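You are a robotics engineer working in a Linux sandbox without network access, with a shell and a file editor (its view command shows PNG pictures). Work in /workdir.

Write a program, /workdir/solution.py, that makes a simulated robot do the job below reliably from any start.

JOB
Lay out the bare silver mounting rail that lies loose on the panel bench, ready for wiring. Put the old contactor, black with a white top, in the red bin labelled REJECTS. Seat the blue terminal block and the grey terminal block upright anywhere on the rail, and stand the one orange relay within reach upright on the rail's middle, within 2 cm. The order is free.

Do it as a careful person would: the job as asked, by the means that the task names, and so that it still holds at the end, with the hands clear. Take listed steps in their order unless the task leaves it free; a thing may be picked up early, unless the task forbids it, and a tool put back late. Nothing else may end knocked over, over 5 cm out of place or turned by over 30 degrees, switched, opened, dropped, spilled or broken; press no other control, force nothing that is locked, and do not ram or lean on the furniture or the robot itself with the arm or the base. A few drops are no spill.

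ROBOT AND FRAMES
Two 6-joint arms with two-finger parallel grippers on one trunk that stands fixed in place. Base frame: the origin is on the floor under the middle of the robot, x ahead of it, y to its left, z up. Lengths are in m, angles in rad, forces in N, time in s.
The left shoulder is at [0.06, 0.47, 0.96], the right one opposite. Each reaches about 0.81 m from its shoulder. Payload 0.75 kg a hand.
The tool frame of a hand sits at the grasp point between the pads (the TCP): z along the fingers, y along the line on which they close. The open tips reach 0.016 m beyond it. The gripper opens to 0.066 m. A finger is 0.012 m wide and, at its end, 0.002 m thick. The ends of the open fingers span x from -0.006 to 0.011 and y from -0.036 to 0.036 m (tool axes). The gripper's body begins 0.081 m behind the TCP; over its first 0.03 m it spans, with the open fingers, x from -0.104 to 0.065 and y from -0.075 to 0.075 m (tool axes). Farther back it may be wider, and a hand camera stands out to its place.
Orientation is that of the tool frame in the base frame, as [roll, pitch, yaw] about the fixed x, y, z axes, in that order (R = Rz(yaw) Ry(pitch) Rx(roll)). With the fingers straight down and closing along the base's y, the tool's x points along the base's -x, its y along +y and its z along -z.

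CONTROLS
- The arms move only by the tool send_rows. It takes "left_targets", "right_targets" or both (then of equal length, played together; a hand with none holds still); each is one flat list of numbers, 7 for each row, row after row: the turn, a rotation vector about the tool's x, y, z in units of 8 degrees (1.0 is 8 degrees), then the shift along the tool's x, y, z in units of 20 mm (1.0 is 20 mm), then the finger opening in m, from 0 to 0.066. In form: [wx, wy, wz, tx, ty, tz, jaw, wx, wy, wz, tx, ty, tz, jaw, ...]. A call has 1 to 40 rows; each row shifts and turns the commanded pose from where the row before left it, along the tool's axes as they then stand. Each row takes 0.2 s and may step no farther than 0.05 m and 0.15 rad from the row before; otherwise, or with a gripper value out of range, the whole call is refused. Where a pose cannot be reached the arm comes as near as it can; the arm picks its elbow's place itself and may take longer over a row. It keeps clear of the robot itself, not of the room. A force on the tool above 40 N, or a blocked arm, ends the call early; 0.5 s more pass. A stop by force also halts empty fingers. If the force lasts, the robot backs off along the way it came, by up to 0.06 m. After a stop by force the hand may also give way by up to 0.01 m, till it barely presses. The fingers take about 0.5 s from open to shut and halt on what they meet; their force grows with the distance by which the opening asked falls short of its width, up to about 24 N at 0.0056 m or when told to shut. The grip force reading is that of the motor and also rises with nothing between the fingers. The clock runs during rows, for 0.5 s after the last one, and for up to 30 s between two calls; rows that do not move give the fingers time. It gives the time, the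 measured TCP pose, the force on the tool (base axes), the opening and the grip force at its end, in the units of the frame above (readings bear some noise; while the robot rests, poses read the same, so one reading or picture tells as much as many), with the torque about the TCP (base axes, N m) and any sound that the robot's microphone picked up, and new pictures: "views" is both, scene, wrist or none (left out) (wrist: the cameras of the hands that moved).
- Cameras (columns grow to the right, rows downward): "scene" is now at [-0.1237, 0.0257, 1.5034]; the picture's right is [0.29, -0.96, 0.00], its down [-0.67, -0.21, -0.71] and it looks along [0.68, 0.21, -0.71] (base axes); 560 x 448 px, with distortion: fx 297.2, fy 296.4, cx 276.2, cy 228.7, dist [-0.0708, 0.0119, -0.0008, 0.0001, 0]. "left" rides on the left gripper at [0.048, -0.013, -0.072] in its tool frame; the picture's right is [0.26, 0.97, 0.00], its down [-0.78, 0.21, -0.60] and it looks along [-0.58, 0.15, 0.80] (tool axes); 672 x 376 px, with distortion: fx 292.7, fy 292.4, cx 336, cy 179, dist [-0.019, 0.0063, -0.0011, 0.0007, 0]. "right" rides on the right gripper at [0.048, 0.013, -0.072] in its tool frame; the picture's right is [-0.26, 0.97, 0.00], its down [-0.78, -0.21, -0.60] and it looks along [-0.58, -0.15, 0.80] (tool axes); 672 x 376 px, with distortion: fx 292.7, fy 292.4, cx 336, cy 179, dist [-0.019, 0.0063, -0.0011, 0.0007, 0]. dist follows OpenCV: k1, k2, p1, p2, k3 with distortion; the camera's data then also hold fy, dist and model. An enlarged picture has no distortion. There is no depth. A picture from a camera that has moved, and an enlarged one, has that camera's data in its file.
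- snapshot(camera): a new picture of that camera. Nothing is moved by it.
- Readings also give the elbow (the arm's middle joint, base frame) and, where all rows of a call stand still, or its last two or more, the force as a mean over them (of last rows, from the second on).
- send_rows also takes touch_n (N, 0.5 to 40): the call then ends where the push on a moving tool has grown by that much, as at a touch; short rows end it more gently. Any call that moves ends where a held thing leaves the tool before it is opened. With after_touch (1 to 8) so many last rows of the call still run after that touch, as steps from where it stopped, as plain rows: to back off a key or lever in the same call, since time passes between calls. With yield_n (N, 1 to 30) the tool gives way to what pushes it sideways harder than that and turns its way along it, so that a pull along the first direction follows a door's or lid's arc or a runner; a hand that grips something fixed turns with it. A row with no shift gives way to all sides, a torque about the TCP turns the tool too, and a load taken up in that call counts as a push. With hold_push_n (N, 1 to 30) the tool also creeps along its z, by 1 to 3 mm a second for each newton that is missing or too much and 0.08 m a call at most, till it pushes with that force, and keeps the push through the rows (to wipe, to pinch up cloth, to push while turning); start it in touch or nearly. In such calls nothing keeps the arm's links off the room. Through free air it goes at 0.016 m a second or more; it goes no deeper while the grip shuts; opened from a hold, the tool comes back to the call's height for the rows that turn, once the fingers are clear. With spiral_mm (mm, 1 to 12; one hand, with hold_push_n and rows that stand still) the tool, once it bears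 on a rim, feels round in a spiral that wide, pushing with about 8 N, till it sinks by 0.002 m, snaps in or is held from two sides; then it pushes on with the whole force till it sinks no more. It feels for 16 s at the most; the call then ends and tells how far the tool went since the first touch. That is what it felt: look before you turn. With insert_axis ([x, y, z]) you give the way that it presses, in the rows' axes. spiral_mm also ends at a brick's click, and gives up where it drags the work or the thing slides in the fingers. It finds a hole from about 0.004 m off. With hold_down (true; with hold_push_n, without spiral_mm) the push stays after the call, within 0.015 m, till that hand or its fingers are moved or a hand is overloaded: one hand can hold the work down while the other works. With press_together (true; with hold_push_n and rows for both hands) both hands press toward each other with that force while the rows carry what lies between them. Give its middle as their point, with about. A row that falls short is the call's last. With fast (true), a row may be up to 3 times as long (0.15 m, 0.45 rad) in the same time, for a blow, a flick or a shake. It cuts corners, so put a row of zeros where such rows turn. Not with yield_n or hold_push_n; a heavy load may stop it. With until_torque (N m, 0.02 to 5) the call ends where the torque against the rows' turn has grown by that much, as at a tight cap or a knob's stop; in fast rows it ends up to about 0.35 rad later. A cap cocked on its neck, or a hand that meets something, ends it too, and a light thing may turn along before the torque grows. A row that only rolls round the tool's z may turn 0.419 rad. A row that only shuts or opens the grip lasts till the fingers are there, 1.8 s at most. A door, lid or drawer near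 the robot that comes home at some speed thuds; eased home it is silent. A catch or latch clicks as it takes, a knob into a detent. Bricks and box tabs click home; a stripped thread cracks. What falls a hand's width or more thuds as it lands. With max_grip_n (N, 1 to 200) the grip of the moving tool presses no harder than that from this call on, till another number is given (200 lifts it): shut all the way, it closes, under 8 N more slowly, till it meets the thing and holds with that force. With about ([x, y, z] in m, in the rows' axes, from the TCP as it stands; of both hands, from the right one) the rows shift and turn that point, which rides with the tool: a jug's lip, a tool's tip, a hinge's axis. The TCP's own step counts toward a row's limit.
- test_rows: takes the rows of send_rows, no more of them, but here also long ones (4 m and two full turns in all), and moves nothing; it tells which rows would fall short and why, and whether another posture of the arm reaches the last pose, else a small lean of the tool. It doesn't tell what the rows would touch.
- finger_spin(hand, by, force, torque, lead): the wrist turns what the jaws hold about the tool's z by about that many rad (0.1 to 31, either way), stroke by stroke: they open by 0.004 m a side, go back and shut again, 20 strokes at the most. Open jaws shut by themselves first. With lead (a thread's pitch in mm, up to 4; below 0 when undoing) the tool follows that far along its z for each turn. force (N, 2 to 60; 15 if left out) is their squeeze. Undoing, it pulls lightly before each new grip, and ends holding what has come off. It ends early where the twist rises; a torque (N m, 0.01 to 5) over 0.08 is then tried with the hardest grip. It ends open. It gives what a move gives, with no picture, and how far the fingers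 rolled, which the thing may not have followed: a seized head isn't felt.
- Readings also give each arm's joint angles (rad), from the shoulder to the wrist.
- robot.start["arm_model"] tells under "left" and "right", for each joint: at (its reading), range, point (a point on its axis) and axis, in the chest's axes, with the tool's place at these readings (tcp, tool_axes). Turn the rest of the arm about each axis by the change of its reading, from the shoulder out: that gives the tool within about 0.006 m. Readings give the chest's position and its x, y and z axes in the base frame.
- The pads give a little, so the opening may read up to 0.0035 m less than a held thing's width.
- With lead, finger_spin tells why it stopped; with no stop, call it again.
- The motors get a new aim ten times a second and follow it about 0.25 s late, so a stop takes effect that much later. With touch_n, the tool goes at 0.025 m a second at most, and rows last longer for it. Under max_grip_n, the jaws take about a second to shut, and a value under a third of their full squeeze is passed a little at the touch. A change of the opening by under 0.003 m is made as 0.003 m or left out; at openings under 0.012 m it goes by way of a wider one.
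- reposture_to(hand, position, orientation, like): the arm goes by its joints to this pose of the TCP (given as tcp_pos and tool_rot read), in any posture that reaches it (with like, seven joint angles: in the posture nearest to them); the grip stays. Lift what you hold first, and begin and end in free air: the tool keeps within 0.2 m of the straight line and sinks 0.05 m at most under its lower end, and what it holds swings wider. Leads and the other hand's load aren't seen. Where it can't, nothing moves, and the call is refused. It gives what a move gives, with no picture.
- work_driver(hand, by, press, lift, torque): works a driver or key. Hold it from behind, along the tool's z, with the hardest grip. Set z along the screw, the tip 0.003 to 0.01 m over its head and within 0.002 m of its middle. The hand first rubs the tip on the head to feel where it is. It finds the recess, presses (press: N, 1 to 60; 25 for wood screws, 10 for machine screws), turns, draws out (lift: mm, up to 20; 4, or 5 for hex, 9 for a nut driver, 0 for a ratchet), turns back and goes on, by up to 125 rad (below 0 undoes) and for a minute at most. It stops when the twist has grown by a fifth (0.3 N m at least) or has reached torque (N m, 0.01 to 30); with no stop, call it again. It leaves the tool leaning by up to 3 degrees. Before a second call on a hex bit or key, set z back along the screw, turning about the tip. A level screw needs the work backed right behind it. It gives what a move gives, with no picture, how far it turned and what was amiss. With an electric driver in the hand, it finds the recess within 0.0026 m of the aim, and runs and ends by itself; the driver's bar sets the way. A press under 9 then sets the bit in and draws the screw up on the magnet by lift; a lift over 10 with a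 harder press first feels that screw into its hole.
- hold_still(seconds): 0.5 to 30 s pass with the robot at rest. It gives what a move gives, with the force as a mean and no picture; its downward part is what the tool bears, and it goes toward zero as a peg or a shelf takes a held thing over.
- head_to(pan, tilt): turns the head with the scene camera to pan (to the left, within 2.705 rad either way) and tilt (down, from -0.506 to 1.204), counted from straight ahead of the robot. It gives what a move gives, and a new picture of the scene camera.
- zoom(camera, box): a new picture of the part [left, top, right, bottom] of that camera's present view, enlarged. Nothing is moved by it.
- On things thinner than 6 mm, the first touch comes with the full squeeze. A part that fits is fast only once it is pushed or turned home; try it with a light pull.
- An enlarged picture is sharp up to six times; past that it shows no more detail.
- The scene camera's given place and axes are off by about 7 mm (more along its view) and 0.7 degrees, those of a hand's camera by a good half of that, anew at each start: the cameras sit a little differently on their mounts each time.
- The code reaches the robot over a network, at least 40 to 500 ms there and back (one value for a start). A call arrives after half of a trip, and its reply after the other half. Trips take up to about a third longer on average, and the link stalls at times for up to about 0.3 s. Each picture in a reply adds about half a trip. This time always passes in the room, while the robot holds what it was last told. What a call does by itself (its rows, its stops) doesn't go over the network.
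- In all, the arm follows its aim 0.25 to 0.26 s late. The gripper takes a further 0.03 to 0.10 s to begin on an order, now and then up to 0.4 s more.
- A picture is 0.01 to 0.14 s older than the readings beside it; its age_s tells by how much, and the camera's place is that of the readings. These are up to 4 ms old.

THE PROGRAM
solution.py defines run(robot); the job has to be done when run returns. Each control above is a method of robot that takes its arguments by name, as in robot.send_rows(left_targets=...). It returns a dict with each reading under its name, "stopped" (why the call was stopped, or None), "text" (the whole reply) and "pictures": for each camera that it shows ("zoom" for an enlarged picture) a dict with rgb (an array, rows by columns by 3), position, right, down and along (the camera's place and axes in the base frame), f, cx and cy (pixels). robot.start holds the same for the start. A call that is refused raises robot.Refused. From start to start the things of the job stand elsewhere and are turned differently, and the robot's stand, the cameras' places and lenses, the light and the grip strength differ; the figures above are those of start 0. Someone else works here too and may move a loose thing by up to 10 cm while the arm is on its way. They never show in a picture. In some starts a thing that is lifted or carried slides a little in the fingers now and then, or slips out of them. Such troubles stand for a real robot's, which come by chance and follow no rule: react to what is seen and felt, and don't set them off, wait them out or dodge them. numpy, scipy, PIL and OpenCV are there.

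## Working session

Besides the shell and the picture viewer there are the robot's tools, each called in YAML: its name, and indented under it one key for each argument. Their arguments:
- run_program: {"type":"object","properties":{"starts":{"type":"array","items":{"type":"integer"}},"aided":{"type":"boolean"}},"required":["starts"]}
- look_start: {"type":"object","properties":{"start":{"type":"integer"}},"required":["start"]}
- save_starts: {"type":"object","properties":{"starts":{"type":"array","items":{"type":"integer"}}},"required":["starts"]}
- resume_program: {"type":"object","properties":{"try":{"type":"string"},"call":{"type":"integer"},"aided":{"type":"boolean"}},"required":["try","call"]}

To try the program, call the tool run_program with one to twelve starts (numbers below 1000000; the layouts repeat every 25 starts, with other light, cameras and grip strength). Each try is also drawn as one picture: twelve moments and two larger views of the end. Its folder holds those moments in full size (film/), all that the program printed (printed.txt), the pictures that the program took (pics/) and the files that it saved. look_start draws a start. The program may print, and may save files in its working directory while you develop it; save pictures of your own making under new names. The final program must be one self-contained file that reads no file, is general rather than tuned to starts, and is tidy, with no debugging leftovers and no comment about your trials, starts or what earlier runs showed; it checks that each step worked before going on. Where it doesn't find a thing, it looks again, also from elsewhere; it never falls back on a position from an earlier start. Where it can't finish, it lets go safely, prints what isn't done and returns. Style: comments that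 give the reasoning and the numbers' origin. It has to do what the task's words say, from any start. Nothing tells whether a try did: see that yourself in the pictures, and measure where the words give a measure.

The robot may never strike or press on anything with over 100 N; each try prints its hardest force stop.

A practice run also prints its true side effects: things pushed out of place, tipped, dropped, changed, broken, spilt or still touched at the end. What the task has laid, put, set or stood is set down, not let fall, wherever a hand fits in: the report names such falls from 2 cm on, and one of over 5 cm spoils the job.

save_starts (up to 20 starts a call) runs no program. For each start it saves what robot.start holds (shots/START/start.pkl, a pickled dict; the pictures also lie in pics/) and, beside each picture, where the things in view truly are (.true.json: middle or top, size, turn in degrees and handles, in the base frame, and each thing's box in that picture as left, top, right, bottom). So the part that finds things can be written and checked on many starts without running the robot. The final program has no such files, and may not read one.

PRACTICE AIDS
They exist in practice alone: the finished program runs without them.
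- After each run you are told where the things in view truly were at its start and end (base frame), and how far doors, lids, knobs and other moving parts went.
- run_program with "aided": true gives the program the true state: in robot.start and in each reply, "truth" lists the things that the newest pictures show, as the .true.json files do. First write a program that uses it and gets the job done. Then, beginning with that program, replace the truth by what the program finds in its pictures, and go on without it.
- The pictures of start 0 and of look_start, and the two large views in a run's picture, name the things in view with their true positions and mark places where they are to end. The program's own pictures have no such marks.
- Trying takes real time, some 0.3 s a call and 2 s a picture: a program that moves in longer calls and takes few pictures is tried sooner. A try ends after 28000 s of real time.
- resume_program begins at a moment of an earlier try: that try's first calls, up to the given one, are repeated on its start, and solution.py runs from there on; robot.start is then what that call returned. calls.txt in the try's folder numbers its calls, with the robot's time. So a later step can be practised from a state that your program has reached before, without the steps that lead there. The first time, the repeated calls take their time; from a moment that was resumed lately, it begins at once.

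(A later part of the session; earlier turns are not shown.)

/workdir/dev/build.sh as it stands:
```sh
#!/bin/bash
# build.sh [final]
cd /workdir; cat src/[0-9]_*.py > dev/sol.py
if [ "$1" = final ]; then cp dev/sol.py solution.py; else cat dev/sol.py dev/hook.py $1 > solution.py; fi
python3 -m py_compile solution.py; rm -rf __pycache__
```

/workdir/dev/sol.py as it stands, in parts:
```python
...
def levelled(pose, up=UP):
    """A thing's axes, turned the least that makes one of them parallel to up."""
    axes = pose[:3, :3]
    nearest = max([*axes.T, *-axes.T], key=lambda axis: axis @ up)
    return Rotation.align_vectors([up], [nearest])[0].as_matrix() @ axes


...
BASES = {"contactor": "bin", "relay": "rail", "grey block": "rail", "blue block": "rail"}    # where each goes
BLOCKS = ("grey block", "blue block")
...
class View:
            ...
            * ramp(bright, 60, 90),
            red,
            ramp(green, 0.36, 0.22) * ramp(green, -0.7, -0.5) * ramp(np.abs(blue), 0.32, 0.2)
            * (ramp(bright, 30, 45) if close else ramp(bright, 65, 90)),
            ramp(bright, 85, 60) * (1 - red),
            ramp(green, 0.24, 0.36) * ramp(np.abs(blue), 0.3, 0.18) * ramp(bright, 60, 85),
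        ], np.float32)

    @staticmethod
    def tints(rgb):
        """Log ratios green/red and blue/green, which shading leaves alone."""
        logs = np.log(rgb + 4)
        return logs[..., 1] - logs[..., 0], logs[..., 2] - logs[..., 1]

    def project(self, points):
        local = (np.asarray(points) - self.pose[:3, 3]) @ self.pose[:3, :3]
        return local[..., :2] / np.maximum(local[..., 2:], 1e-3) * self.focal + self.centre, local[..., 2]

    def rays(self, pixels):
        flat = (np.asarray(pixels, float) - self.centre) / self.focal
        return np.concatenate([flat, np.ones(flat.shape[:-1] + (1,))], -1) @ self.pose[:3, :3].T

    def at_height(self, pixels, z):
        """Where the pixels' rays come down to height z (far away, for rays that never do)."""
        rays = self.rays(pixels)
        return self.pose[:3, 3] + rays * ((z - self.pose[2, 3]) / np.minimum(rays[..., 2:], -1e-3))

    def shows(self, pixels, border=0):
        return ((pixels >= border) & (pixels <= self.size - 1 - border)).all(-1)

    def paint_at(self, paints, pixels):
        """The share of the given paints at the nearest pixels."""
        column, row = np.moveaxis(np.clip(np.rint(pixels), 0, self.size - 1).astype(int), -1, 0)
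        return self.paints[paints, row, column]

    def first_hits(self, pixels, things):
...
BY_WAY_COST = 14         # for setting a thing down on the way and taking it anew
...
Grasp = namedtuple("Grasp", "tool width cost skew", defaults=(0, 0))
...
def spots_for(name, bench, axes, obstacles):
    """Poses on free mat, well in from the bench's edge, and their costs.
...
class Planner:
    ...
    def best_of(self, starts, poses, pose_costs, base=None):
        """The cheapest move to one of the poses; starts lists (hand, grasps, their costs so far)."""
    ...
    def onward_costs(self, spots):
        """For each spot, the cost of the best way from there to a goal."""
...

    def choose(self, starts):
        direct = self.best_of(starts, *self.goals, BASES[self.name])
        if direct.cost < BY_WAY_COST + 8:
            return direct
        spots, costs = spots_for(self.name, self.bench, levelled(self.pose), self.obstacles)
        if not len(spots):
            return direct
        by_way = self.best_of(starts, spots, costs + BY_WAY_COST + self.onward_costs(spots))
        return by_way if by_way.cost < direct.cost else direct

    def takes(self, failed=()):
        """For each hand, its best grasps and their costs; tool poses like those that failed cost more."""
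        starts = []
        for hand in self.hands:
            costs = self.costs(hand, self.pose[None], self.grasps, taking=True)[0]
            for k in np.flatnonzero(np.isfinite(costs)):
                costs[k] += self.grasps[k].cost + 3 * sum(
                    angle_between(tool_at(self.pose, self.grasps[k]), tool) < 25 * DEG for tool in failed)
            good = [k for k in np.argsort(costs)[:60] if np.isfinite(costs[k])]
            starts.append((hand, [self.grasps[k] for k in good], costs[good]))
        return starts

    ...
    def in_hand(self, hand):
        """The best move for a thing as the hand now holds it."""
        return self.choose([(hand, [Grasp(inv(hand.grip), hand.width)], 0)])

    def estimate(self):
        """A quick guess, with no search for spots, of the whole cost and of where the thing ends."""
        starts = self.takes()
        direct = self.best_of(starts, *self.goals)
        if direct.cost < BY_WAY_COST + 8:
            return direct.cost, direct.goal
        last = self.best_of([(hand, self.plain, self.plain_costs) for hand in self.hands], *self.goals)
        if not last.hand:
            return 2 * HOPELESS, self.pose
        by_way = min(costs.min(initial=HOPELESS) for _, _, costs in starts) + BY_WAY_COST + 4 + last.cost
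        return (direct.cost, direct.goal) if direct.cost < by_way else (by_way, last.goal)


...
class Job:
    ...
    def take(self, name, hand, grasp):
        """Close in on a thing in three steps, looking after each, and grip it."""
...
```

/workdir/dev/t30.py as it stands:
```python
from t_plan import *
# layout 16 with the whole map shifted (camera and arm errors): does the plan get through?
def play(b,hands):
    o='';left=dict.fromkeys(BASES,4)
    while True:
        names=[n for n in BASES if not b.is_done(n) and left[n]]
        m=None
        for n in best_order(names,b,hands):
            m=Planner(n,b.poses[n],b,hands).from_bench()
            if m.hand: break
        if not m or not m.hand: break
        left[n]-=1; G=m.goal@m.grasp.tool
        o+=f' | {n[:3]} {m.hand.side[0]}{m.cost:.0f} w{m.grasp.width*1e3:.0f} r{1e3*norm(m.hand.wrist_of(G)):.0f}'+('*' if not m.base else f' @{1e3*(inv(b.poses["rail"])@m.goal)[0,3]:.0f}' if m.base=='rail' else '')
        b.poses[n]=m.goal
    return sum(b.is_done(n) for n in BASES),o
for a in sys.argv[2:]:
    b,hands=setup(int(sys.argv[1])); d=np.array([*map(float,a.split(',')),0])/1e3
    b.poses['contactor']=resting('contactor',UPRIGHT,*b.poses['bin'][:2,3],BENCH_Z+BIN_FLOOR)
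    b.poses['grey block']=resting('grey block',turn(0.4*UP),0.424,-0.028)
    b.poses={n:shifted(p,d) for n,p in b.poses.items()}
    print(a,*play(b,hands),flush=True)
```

```bash
cd /workdir; python3 - <<'E'
p='src/5_plan.py'; s=open(p).read()
old=s[s.index("    def choose(self, starts):"):s.index("    def takes(self, failed=()):")]
new='''    @staticmethod
    def cheapest(starts):
        """The starts with their first 60 grasps, which mostly do and keep a search short."""
        return [(hand, grasps[:60], costs[:60]) for hand, grasps, costs in starts]

    def direct(self, starts):
        """The best move straight to a goal. A block in a tight place may need a grasp that is dear to take."""
        return self.best_of(starts if self.name in BLOCKS else self.cheapest(starts), *self.goals, BASES[self.name])

    def choose(self, starts):
        direct = self.direct(starts)
        if direct.cost < BY_WAY_COST + 8:
            return direct
        spots, costs = spots_for(self.name, self.bench, levelled(self.pose), self.obstacles)
        if not len(spots):
            return direct
        by_way = self.best_of(self.cheapest(starts), spots, costs + BY_WAY_COST + self.onward_costs(spots))
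        return by_way if by_way.cost < direct.cost else direct

'''
s=s.replace(old,new)
s=s.replace('''"""For each hand, its best grasps and their costs; tool poses like those that failed cost more."""''','''"""For each hand, its grasps, best first, and their costs; tool poses like those that failed cost more."""''')
s=s.replace("for k in np.argsort(costs)[:60] if","for k in np.argsort(costs) if")
s=s.replace("[Grasp(inv(hand.grip), hand.width)], 0)])","[Grasp(inv(hand.grip), hand.width)], np.zeros(1))])")
s=s.replace("        direct = self.best_of(starts, *self.goals)\n","        direct = self.direct(starts)\n")
open(p,'w').write(s)
E
cat src/[0-9]_*.py > dev/sol.py; cd dev; (OMP_NUM_THREADS=1 timeout 330 python3 t_plan.py 16 21 2 10 11 20 24 9 > o0.txt 2>&1 &  (OMP_NUM_THREADS=1 timeout 150 python3 t30.py 16 0,0 8,-6 15,-15 -10,8; OMP_NUM_THREADS=1 timeout 170 python3 t_plan.py 0 5 8 14 17 22 15 ) > o1.txt 2>&1; wait); cat o0.txt o1.txt; awk 'length>122{print FILENAME": "FNR}' sol.py
```

```text
16 127  | con l23/g2/45/512>576 | blu l10/g0/30/486>553 | rel r21/g0/15/536>524* | rel l7/g2/30/513>553 | gre r74/g18/60/595>520* | gre l20/g7/15/478>556 39s
21 54  | con l12/g3/-45/523>544 | gre l14/g2/53/574>472 | blu l10/g7/22/526>533 | rel r18/g0/38/545>516* | rel l1/g0/15/533>501 28s
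2 53  | con l24/g5/60/546>542 | rel r3/g0/30/531>541 | gre r10/g0/45/554>569 | blu l15/g10/30/547>533 32s
10 59  | con r29/g3/38/457>534* | con l9/g3/45/501>531 | blu l3/g0/15/524>538 | gre l24/g7/38/590>566 | rel r2/g0/22/478>523 53s
11 43  | con l9/g0/-45/524>488 | gre r24/g10/45/572>518 | blu l8/g2/22/572>440 | rel r3/g0/22/522>535 33s
20 90  | con r31/g0/38/536>527* | con l15/g3/-52/434>549 | gre r43/g12/60/585>589 | rel r7/g2/30/449>550 | blu l9/g2/45/523>532 43s
24 46  | con r16/g3/53/493>562 | blu r3/g0/-22/544>532 | rel r1/g0/15/515>543 | gre r25/g7/30/571>529 26s
9 48  | con l30/g2/-53/554>541 | gre l4/g0/38/543>536 | rel r6/g0/45/452>548 | blu r9/g0/45/381>569 35s
0,0 4  | blu l10 w16 r546 @-82 | rel r22 w35 r529* | rel l7 w35 r552 @0 | gre l24 w56 r499 @-50
8,-6 4  | rel r21 w35 r529* | rel l6 w35 r559 @-0 | blu l15 w16 r556 @-82 | gre l25 w56 r514 @-44
15,-15 4  | rel r22 w35 r529* | rel l7 w35 r547 @-0 | blu l18 w16 r562 @-82 | gre l24 w56 r519 @-50
-10,8 4  | blu l6 w16 r539 @-82 | rel r20 w35 r529* | rel l6 w35 r562 @0 | gre l23 w56 r518 @-44
0 33  | con l11/g0/38/545>536 | rel r3/g0/30/488>540 | gre r14/g8/38/553>499 | blu r6/g0/38/558>535 21s
5 26  | con l5/g3/22/523>534 | gre l12/g0/45/586>499 | rel r5/g0/22/523>563 | blu l4/g0/30/455>544 21s
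8 33  | con l8/g3/45/532>507 | rel r3/g0/30/547>443 | gre r12/g0/45/586>415 | blu r9/g2/23/574>461 27s
14 40  | con l16/g3/-45/538>561 | blu l4/g0/-15/488>564 | gre r17/g4/38/589>490 | rel r3/g0/30/524>544 24s
17 43  | con l11/g3/52/537>552 | rel r11/g0/45/589>504 | gre r18/g7/38/591>454 | blu l2/g0/30/475>535 15s
22 29  | con l12/g0/53/521>544 | blu l2/g0/22/468>523 | rel r3/g0/30/452>545 | gre r12/g7/38/546>447 21s
15 92  | blu l2/g0/15/477>540 | gre l20/g7/38/578>556 | rel r3/g0/30/507>544 | con r68/g3/60/550>516* | con l35/g3/-52/529>578 40s
```

```bash
cd /workdir; dev/build.sh final; cp -r src dev/src_v029; diff dev/solution_v028_final.py solution.py; md5sum solution.py
```

```text
186a187
> BLOCKS = ("grey block", "blue block")
1513c1514,1515
<         # Blocks stand across the rail, as they are wired, between the relay's place and an end.
---
>         # Blocks stand across the rail, as they are wired, between the relay's place and an end. The
>         # innermost and outermost places are for when both have to share one half.
1516c1518
<             for along, cost in ((0.05, 4), (0.06, 1), (0.07, 0), (0.078, 1.5))
---
>             for along, cost in ((0.044, 7), (0.05, 4), (0.06, 1), (0.07, 0), (0.078, 1.5), (0.082, 3))
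1551a1554
>         self.plain_costs = np.array([grasp.cost for grasp in self.plain])
1552a1556,1557
>         if name in BLOCKS and len(self.goals[0]) and not any(bench.is_done(block) for block in BLOCKS):
>             self.leave_room()
1556a1562,1570
>     def leave_room(self):
>         """The first block pays extra for a goal that leaves the second only places at the limit of reach."""
>         goals, costs = self.goals
>         ends = costs + np.min([(self.costs(hand, goals, self.plain) + self.plain_costs).min(1) for hand in self.hands], 0)
>         # With their middles 36 mm apart, the blocks have 20 mm between them.
>         left = np.where(norm(goals[:, None, :3, 3] - goals[:, :3, 3], axis=2) > 0.036, ends, np.inf).min(1)
>         extra = np.clip(left - 12, 0, HOPELESS)
>         self.goals = goals, costs + extra - extra.min()
> 
1580,1581c1594
<             ends = (self.costs(hand, goals, self.plain) + goal_costs[:, None]).min(0)
<             ends += [grasp.cost for grasp in self.plain]
---
>             ends = (self.costs(hand, goals, self.plain) + goal_costs[:, None]).min(0) + self.plain_costs
1593a1607,1615
>     @staticmethod
>     def cheapest(starts):
>         """The starts with their first 60 grasps, which mostly do and keep a search short."""
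>         return [(hand, grasps[:60], costs[:60]) for hand, grasps, costs in starts]
> 
>     def direct(self, starts):
>         """The best move straight to a goal. A block in a tight place may need a grasp that is dear to take."""
>         return self.best_of(starts if self.name in BLOCKS else self.cheapest(starts), *self.goals, BASES[self.name])
> 
1595c1617
<         direct = self.best_of(starts, *self.goals, BASES[self.name])
---
>         direct = self.direct(starts)
1601c1623
<         by_way = self.best_of(starts, spots, costs + BY_WAY_COST + self.onward_costs(spots))
---
>         by_way = self.best_of(self.cheapest(starts), spots, costs + BY_WAY_COST + self.onward_costs(spots))
1605c1627
<         """For each hand, its best grasps and their costs; tool poses like those that failed cost more."""
---
>         """For each hand, its grasps, best first, and their costs; tool poses like those that failed cost more."""
1612c1634
<             good = [k for k in np.argsort(costs)[:60] if np.isfinite(costs[k])]
---
>             good = [k for k in np.argsort(costs) if np.isfinite(costs[k])]
1622c1644
<         return self.choose([(hand, [Grasp(inv(hand.grip), hand.width)], 0)])
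---
>         return self.choose([(hand, [Grasp(inv(hand.grip), hand.width)], np.zeros(1))])
1627c1649
<         direct = self.best_of(starts, *self.goals)
---
>         direct = self.direct(starts)
1630,1631c1652
<         plain_costs = [grasp.cost for grasp in self.plain]
<         last = self.best_of([(hand, self.plain, plain_costs) for hand in self.hands], *self.goals)
---
>         last = self.best_of([(hand, self.plain, self.plain_costs) for hand in self.hands], *self.goals)
4d0d117d2cbcaac32859eb640eb8f52c  solution.py
```

run_program:
  starts: [301,305,307,309,311,313,317,321,323,341]

```text
start 301: the program ran to its end; ended at 1560 s after 371 calls; force stops 0; side effects: none; picture: runs/029_start301/film.png
truly, at the start (base frame, m): contactor middle [0.373, -0.191, 0.9], turned -124.0 degrees; terminal block middle [0.414, 0.002, 0.882], turned 103.0 degrees; mounting rail middle [0.399, -0.092, 0.864], turned 123.0 degrees; terminal block middle [0.672, -0.105, 0.882], turned -73.0 degrees; relay middle [0.586, -0.203, 0.887], turned 116.0 degrees
truly, at the end (base frame, m): contactor middle [0.338, -0.108, 0.9], turned -126.0 degrees; rejects bin top [0.724, 0.213, 0.863], turned 67.0 degrees; terminal block middle [0.355, -0.022, 0.889], turned 33.0 degrees; mounting rail middle [0.399, -0.092, 0.864], turned 123.0 degrees; terminal block middle [0.442, -0.158, 0.889], turned 33.0 degrees; relay middle [0.505, -0.092, 0.887], turned 128.0 degrees
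truly, parts that move: top panel bench drawer slides from 0 (shut) to 540 (open) mm: 0 at the start, 0 to 0 on the way, 0 at the end; marker printer print button slides from 0 (shut) to 4 (open) mm: -0 at the start, -0 to -0 on the way, -0 at the end; second panel bench drawer slides from 0 (shut) to 540 (open) mm: 0 at the start, 0 to 0 on the way, 0 at the end; marker printer power switch turns from 0 (shut) to 50 (open) degrees: -0 at the start, -0 to -0 on the way, -0 at the end
Looking again, as the contactor is not where it was.
The contactor was not found.
Not done: the contactor is not in the bin.
Not done: the relay is not on the rail.

start 305: the program ran to its end; ended at 714 s after 174 calls; force stops 0; side effects: none; picture: runs/029_start305/film.png
truly, at the start (base frame, m): contactor middle [0.344, -0.022, 0.9], turned -61.0 degrees; terminal block middle [0.369, 0.129, 0.882], turned -117.0 degrees; mounting rail middle [0.472, -0.006, 0.864], turned 42.0 degrees; terminal block middle [0.582, -0.021, 0.882], turned -26.0 degrees; relay middle [0.526, -0.143, 0.887], turned -174.0 degrees; picking bin middle [0.573, 0.261, 0.895], turned 37.0 degrees
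truly, at the end (base frame, m): contactor middle [0.56, 0.281, 0.903], turned -37.0 degrees; terminal block middle [0.525, 0.04, 0.889], turned -48.0 degrees; mounting rail middle [0.472, -0.006, 0.864], turned 42.0 degrees; terminal block middle [0.42, -0.056, 0.889], turned -48.0 degrees; relay middle [0.472, -0.004, 0.895], turned -137.0 degrees
truly, parts that move: top panel bench drawer slides from 0 (shut) to 540 (open) mm: 0 at the start, 0 to 0 on the way, 0 at the end; second panel bench drawer slides from 0 (shut) to 540 (open) mm: 0 at the start, 0 to 0 on the way, 0 at the end; marker printer print button slides from 0 (shut) to 4 (open) mm: -0 at the start, -0 to -0 on the way, -0 at the end; marker printer power switch turns from 0 (shut) to 50 (open) degrees: -0 at the start, -0 to -0 on the way, -0 at the end
Done: the contactor is in the bin, and the relay and both blocks stand on the rail.

start 307: the program ran to its end; ended at 750 s after 189 calls; force stops 0; side effects: none; picture: runs/029_start307/film.png
truly, at the start (base frame, m): contactor middle [0.426, -0.112, 0.9], turned 79.0 degrees; terminal block middle [0.474, 0.125, 0.882], turned 113.0 degrees; mounting rail middle [0.37, -0.013, 0.864], turned 36.0 degrees; terminal block middle [0.574, 0.011, 0.882], turned -90.0 degrees; relay middle [0.629, -0.076, 0.887], turned -63.0 degrees
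truly, at the end (base frame, m): contactor middle [0.695, 0.22, 0.903], turned -137.0 degrees; terminal block middle [0.428, 0.027, 0.889], turned 126.0 degrees; mounting rail middle [0.37, -0.013, 0.864], turned 36.0 degrees; terminal block middle [0.311, -0.053, 0.889], turned -54.0 degrees; relay middle [0.371, -0.011, 0.895], turned -54.0 degrees
truly, parts that move: top panel bench drawer slides from 0 (shut) to 540 (open) mm: 0 at the start, 0 to 0 on the way, 0 at the end; marker printer print button slides from 0 (shut) to 4 (open) mm: -0 at the start, -0 to -0 on the way, -0 at the end; marker printer power switch turns from 0 (shut) to 50 (open) degrees: -0 at the start, -0 to -0 on the way, -0 at the end; second panel bench drawer slides from 0 (shut) to 540 (open) mm: 0 at the start, 0 to 0 on the way, 0 at the end
Done: the contactor is in the bin, and the relay and both blocks stand on the rail.

start 309: the program ran to its end; ended at 1062 s after 233 calls; force stops 0; side effects: none; picture: runs/029_start309/film.png
truly, at the start (base frame, m): contactor middle [0.463, -0.117, 0.9], turned -135.0 degrees; rejects bin top [0.703, 0.221, 0.863], turned -40.0 degrees; terminal block middle [0.272, -0.018, 0.882], turned -90.0 degrees; mounting rail middle [0.501, 0.05, 0.864], turned -29.0 degrees; terminal block middle [0.48, -0.032, 0.882], turned -64.0 degrees; relay middle [0.575, -0.24, 0.887], turned -6.0 degrees
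truly, at the end (base frame, m): contactor middle [0.678, 0.216, 0.903], turned -115.0 degrees; terminal block middle [0.44, 0.078, 0.889], turned -117.0 degrees; mounting rail middle [0.501, 0.049, 0.864], turned -28.0 degrees; terminal block middle [0.557, 0.024, 0.889], turned -118.0 degrees; relay middle [0.502, 0.05, 0.895], turned 62.0 degrees
truly, parts that move: top panel bench drawer slides from 0 (shut) to 540 (open) mm: 0 at the start, 0 to 0 on the way, 0 at the end; marker printer print button slides from 0 (shut) to 4 (open) mm: -0 at the start, -0 to -0 on the way, -0 at the end; marker printer power switch turns from 0 (shut) to 50 (open) degrees: -0 at the start, -0 to -0 on the way, -0 at the end; second panel bench drawer slides from 0 (shut) to 540 (open) mm: 0 at the start, 0 to 0 on the way, 0 at the end
Looking again, as the contactor is not where it was.
Looking again, as the blue block slipped out.
Done: the contactor is in the bin, and the relay and both blocks stand on the rail.

start 311: the program ran to its end; ended at 1092 s after 247 calls; force stops 0; side effects: none; picture: runs/029_start311/film.png
truly, at the start (base frame, m): contactor middle [0.399, -0.082, 0.9], turned 9.0 degrees; rejects bin top [0.636, 0.279, 0.863], turned -35.0 degrees; terminal block middle [0.356, -0.002, 0.882], turned -138.0 degrees; mounting rail middle [0.339, 0.049, 0.864], turned 51.0 degrees; terminal block middle [0.608, -0.03, 0.882], turned 173.0 degrees; relay middle [0.583, -0.218, 0.887], turned 115.0 degrees
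truly, at the end (base frame, m): contactor middle [0.627, 0.261, 0.903], turned 57.0 degrees; terminal block middle [0.295, -0.004, 0.889], turned -39.0 degrees; mounting rail middle [0.34, 0.05, 0.864], turned 51.0 degrees; terminal block middle [0.373, 0.09, 0.889], turned -39.0 degrees; relay middle [0.337, 0.046, 0.895], turned 140.0 degrees
truly, parts that move: top panel bench drawer slides from 0 (shut) to 540 (open) mm: 0 at the start, 0 to 0 on the way, 0 at the end; marker printer print button slides from 0 (shut) to 4 (open) mm: -0 at the start, -0 to -0 on the way, -0 at the end; marker printer power switch turns from 0 (shut) to 50 (open) degrees: -0 at the start, -0 to -0 on the way, -0 at the end; second panel bench drawer slides from 0 (shut) to 540 (open) mm: 0 at the start, 0 to 0 on the way, 0 at the end
Looking again, as the contactor is not where it was.
Looking again, as the grey block is not where it was.
Done: the contactor is in the bin, and the relay and both blocks stand on the rail.

start 313: the program ran to its end; ended at 707 s after 175 calls; force stops 0; side effects: none; picture: runs/029_start313/film.png
truly, at the start (base frame, m): contactor middle [0.424, -0.146, 0.9], turned 154.0 degrees; rejects bin top [0.585, 0.224, 0.863], turned 45.0 degrees; terminal block middle [0.374, 0.023, 0.882], turned -93.0 degrees; mounting rail middle [0.433, -0.037, 0.864], turned -135.0 degrees; terminal block middle [0.58, -0.091, 0.882], turned -34.0 degrees; relay middle [0.525, -0.11, 0.887], turned 36.0 degrees; picking bin middle [0.584, 0.225, 0.895], turned 45.0 degrees
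truly, at the end (base frame, m): contactor middle [0.593, 0.219, 0.903], turned -135.0 degrees; terminal block middle [0.483, 0.011, 0.889], turned -45.0 degrees; mounting rail middle [0.434, -0.037, 0.864], turned -135.0 degrees; terminal block middle [0.386, -0.086, 0.889], turned -45.0 degrees; relay middle [0.434, -0.035, 0.895], turned 45.0 degrees
truly, parts that move: top panel bench drawer slides from 0 (shut) to 540 (open) mm: 0 at the start, 0 to 0 on the way, 0 at the end; marker printer print button slides from 0 (shut) to 4 (open) mm: -0 at the start, -0 to -0 on the way, -0 at the end; marker printer power switch turns from 0 (shut) to 50 (open) degrees: -0 at the start, -0 to -0 on the way, -0 at the end; second panel bench drawer slides from 0 (shut) to 540 (open) mm: 0 at the start, 0 to 0 on the way, 0 at the end
Looking again, as the grey block is not where it was.
Done: the contactor is in the bin, and the relay and both blocks stand on the rail.

start 317: the program ran to its end; ended at 778 s after 171 calls; force stops 1, the hardest at 40 N; side effects: none; picture: runs/029_start317/film.png
truly, at the start (base frame, m): contactor middle [0.499, -0.059, 0.9], turned -41.0 degrees; rejects bin top [0.653, 0.189, 0.863], turned -76.0 degrees; terminal block middle [0.496, 0.121, 0.882], turned -52.0 degrees; mounting rail middle [0.479, 0.013, 0.864], turned -136.0 degrees; terminal block middle [0.629, -0.047, 0.882], turned -61.0 degrees; relay middle [0.71, -0.148, 0.887], turned -162.0 degrees; picking bin middle [0.654, 0.189, 0.895], turned -76.0 degrees
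truly, at the end (base frame, m): contactor middle [0.638, 0.183, 0.903], turned 14.0 degrees; rejects bin top [0.653, 0.189, 0.863], turned -76.0 degrees; terminal block middle [0.533, 0.06, 0.889], turned -46.0 degrees; mounting rail middle [0.48, 0.013, 0.864], turned -136.0 degrees; terminal block middle [0.43, -0.034, 0.889], turned -46.0 degrees; relay middle [0.48, 0.014, 0.895], turned -136.0 degrees
truly, parts that move: top panel bench drawer slides from 0 (shut) to 540 (open) mm: 0 at the start, 0 to 0 on the way, 0 at the end; second panel bench drawer slides from 0 (shut) to 540 (open) mm: 0 at the start, 0 to 0 on the way, 0 at the end; marker printer print button slides from 0 (shut) to 4 (open) mm: -0 at the start, -0 to -0 on the way, -0 at the end; marker printer power switch turns from 0 (shut) to 50 (open) degrees: -0 at the start, -0 to -0 on the way, -0 at the end
Going on, though the right arm was stopped.
Done: the contactor is in the bin, and the relay and both blocks stand on the rail.

start 321: the program ran to its end; ended at 855 s after 227 calls; force stops 0; side effects: none; picture: runs/029_start321/film.png
truly, at the start (base frame, m): contactor middle [0.468, 0.001, 0.9], turned 94.0 degrees; terminal block middle [0.358, 0.033, 0.882], turned -35.0 degrees; mounting rail middle [0.486, 0.165, 0.864], turned -28.0 degrees; terminal block middle [0.665, 0.062, 0.882], turned -43.0 degrees; relay middle [0.62, -0.134, 0.887], turned -76.0 degrees
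truly, at the end (base frame, m): contactor middle [0.679, 0.335, 0.903], turned 143.0 degrees; terminal block middle [0.549, 0.131, 0.889], turned 62.0 degrees; mounting rail middle [0.487, 0.163, 0.864], turned -27.0 degrees; terminal block middle [0.425, 0.19, 0.889], turned -116.0 degrees; relay middle [0.486, 0.165, 0.895], turned -27.0 degrees
truly, parts that move: top panel bench drawer slides from 0 (shut) to 540 (open) mm: 0 at the start, 0 to 0 on the way, 0 at the end; marker printer print button slides from 0 (shut) to 4 (open) mm: -0 at the start, -0 to -0 on the way, -0 at the end; marker printer power switch turns from 0 (shut) to 50 (open) degrees: -0 at the start, -0 to -0 on the way, -0 at the end; second panel bench drawer slides from 0 (shut) to 540 (open) mm: 0 at the start, 0 to 0 on the way, 0 at the end
Done: the contactor is in the bin, and the relay and both blocks stand on the rail.

start 323: the program ran to its end; ended at 728 s after 193 calls; force stops 0; side effects: none; picture: runs/029_start323/film.png
truly, at the start (base frame, m): contactor middle [0.385, -0.021, 0.9], turned 104.0 degrees; rejects bin top [0.616, 0.115, 0.863], turned 47.0 degrees; terminal block middle [0.248, -0.016, 0.882], turned -65.0 degrees; mounting rail middle [0.462, 0.03, 0.864], turned -37.0 degrees; terminal block middle [0.411, -0.111, 0.882], turned -79.0 degrees; relay middle [0.555, -0.177, 0.887], turned -84.0 degrees; picking bin middle [0.615, 0.116, 0.895], turned 47.0 degrees
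truly, at the end (base frame, m): contactor middle [0.59, 0.12, 0.903], turned -133.0 degrees; terminal block middle [0.407, 0.072, 0.889], turned -127.0 degrees; mounting rail middle [0.463, 0.03, 0.864], turned -37.0 degrees; terminal block middle [0.521, -0.01, 0.889], turned -126.0 degrees; relay middle [0.461, 0.03, 0.895], turned -36.0 degrees
truly, parts that move: top panel bench drawer slides from 0 (shut) to 540 (open) mm: 0 at the start, 0 to 0 on the way, 0 at the end; marker printer power switch turns from 0 (shut) to 50 (open) degrees: -0 at the start, -0 to -0 on the way, -0 at the end; second panel bench drawer slides from 0 (shut) to 540 (open) mm: 0 at the start, 0 to 0 on the way, 0 at the end
Looking again, as the contactor slipped out.
Done: the contactor is in the bin, and the relay and both blocks stand on the rail.

start 341: the program ran to its end; ended at 612 s after 147 calls; force stops 0; side effects: none; picture: runs/029_start341/film.png
truly, at the start (base frame, m): contactor middle [0.467, -0.032, 0.9], turned -135.0 degrees; terminal block middle [0.455, 0.074, 0.882], turned -18.0 degrees; mounting rail middle [0.595, 0.131, 0.864], turned -47.0 degrees; terminal block middle [0.66, -0.035, 0.882], turned 154.0 degrees; relay middle [0.532, -0.162, 0.887], turned 23.0 degrees
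truly, at the end (base frame, m): contactor middle [0.683, 0.259, 0.903], turned -136.0 degrees; terminal block middle [0.54, 0.192, 0.889], turned 43.0 degrees; mounting rail middle [0.595, 0.131, 0.864], turned -47.0 degrees; terminal block middle [0.66, -0.035, 0.882], turned 154.0 degrees; relay middle [0.594, 0.131, 0.895], turned 42.0 degrees
truly, parts that move: top panel bench drawer slides from 0 (shut) to 540 (open) mm: 0 at the start, 0 to 0 on the way, 0 at the end; second panel bench drawer slides from 0 (shut) to 540 (open) mm: 0 at the start, 0 to 0 on the way, 0 at the end; marker printer print button slides from 0 (shut) to 4 (open) mm: -0 at the start, -0 to -0 on the way, -0 at the end; marker printer power switch turns from 0 (shut) to 50 (open) degrees: -0 at the start, -0 to -0 on the way, -0 at the end
Not done: the grey block is not on the rail.
```

```bash
cd /workdir; cp solution.py dev/solution_v029_final.py; grep -E "zoom|head_to" runs/029_start301/calls.txt | tr '\n' ';'; echo; ls runs/029_start301/pics | grep -E "zoom.png|scene.png" | tr '\n' ' '; echo; grep -E "zoom|head_to" runs/029_start341/calls.txt | tr '\n' ';'; ls runs/029_start341/pics | grep -E "zoom.png|scene.png" | tr '\n' ' '
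```

```text
10 40.4 s head_to;11 42.0 s head_to;12 42.5 s zoom;13 55.5 s head_to;14 57.0 s head_to;15 57.5 s zoom;23 114.5 s zoom;24 122.2 s zoom;25 125.5 s head_to;26 125.9 s zoom;27 133.6 s head_to;28 134.1 s zoom;29 141.4 s head_to;30 141.9 s zoom;78 354.6 s zoom;79 361.8 s head_to;80 362.2 s zoom;81 369.3 s head_to;82 369.7 s zoom;83 376.8 s head_to;84 377.2 s zoom;128 563.5 s zoom;129 571.5 s head_to;130 571.9 s zoom;131 579.3 s head_to;132 579.7 s zoom;133 587.2 s head_to;134 587.7 s zoom;180 779.9 s zoom;209 884.5 s zoom;239 994.8 s zoom;271 1115.5 s zoom;300 1223.5 s zoom;340 1432.4 s zoom;370 1551.7 s zoom;371 1559.5 s zoom;
000_scene.png 014_scene.png 015_scene.png 016_zoom.png 017_scene.png 018_scene.png 019_zoom.png 030_zoom.png 031_zoom.png 033_scene.png 034_zoom.png 035_scene.png 036_zoom.png 037_scene.png 038_zoom.png 099_zoom.png 100_scene.png 101_zoom.png 102_scene.png 103_zoom.png 104_scene.png 105_zoom.png 155_zoom.png 156_scene.png 157_zoom.png 158_scene.png 159_zoom.png 160_scene.png 161_zoom.png 212_zoom.png 243_zoom.png 275_zoom.png 309_zoom.png 340_zoom.png 383_zoom.png 414_zoom.png 415_zoom.png 
10 43.0 s head_to;11 44.5 s head_to;12 44.9 s zoom;13 54.8 s head_to;14 56.2 s head_to;15 56.6 s zoom;47 217.3 s zoom;79 341.6 s zoom;118 510.0 s zoom;119 512.5 s zoom;147 611.5 s zoom;000_scene.png 015_scene.png 016_scene.png 017_zoom.png 018_scene.png 019_scene.png 020_zoom.png 063_zoom.png 103_zoom.png 148_zoom.png 149_zoom.png 181_zoom.png 
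```

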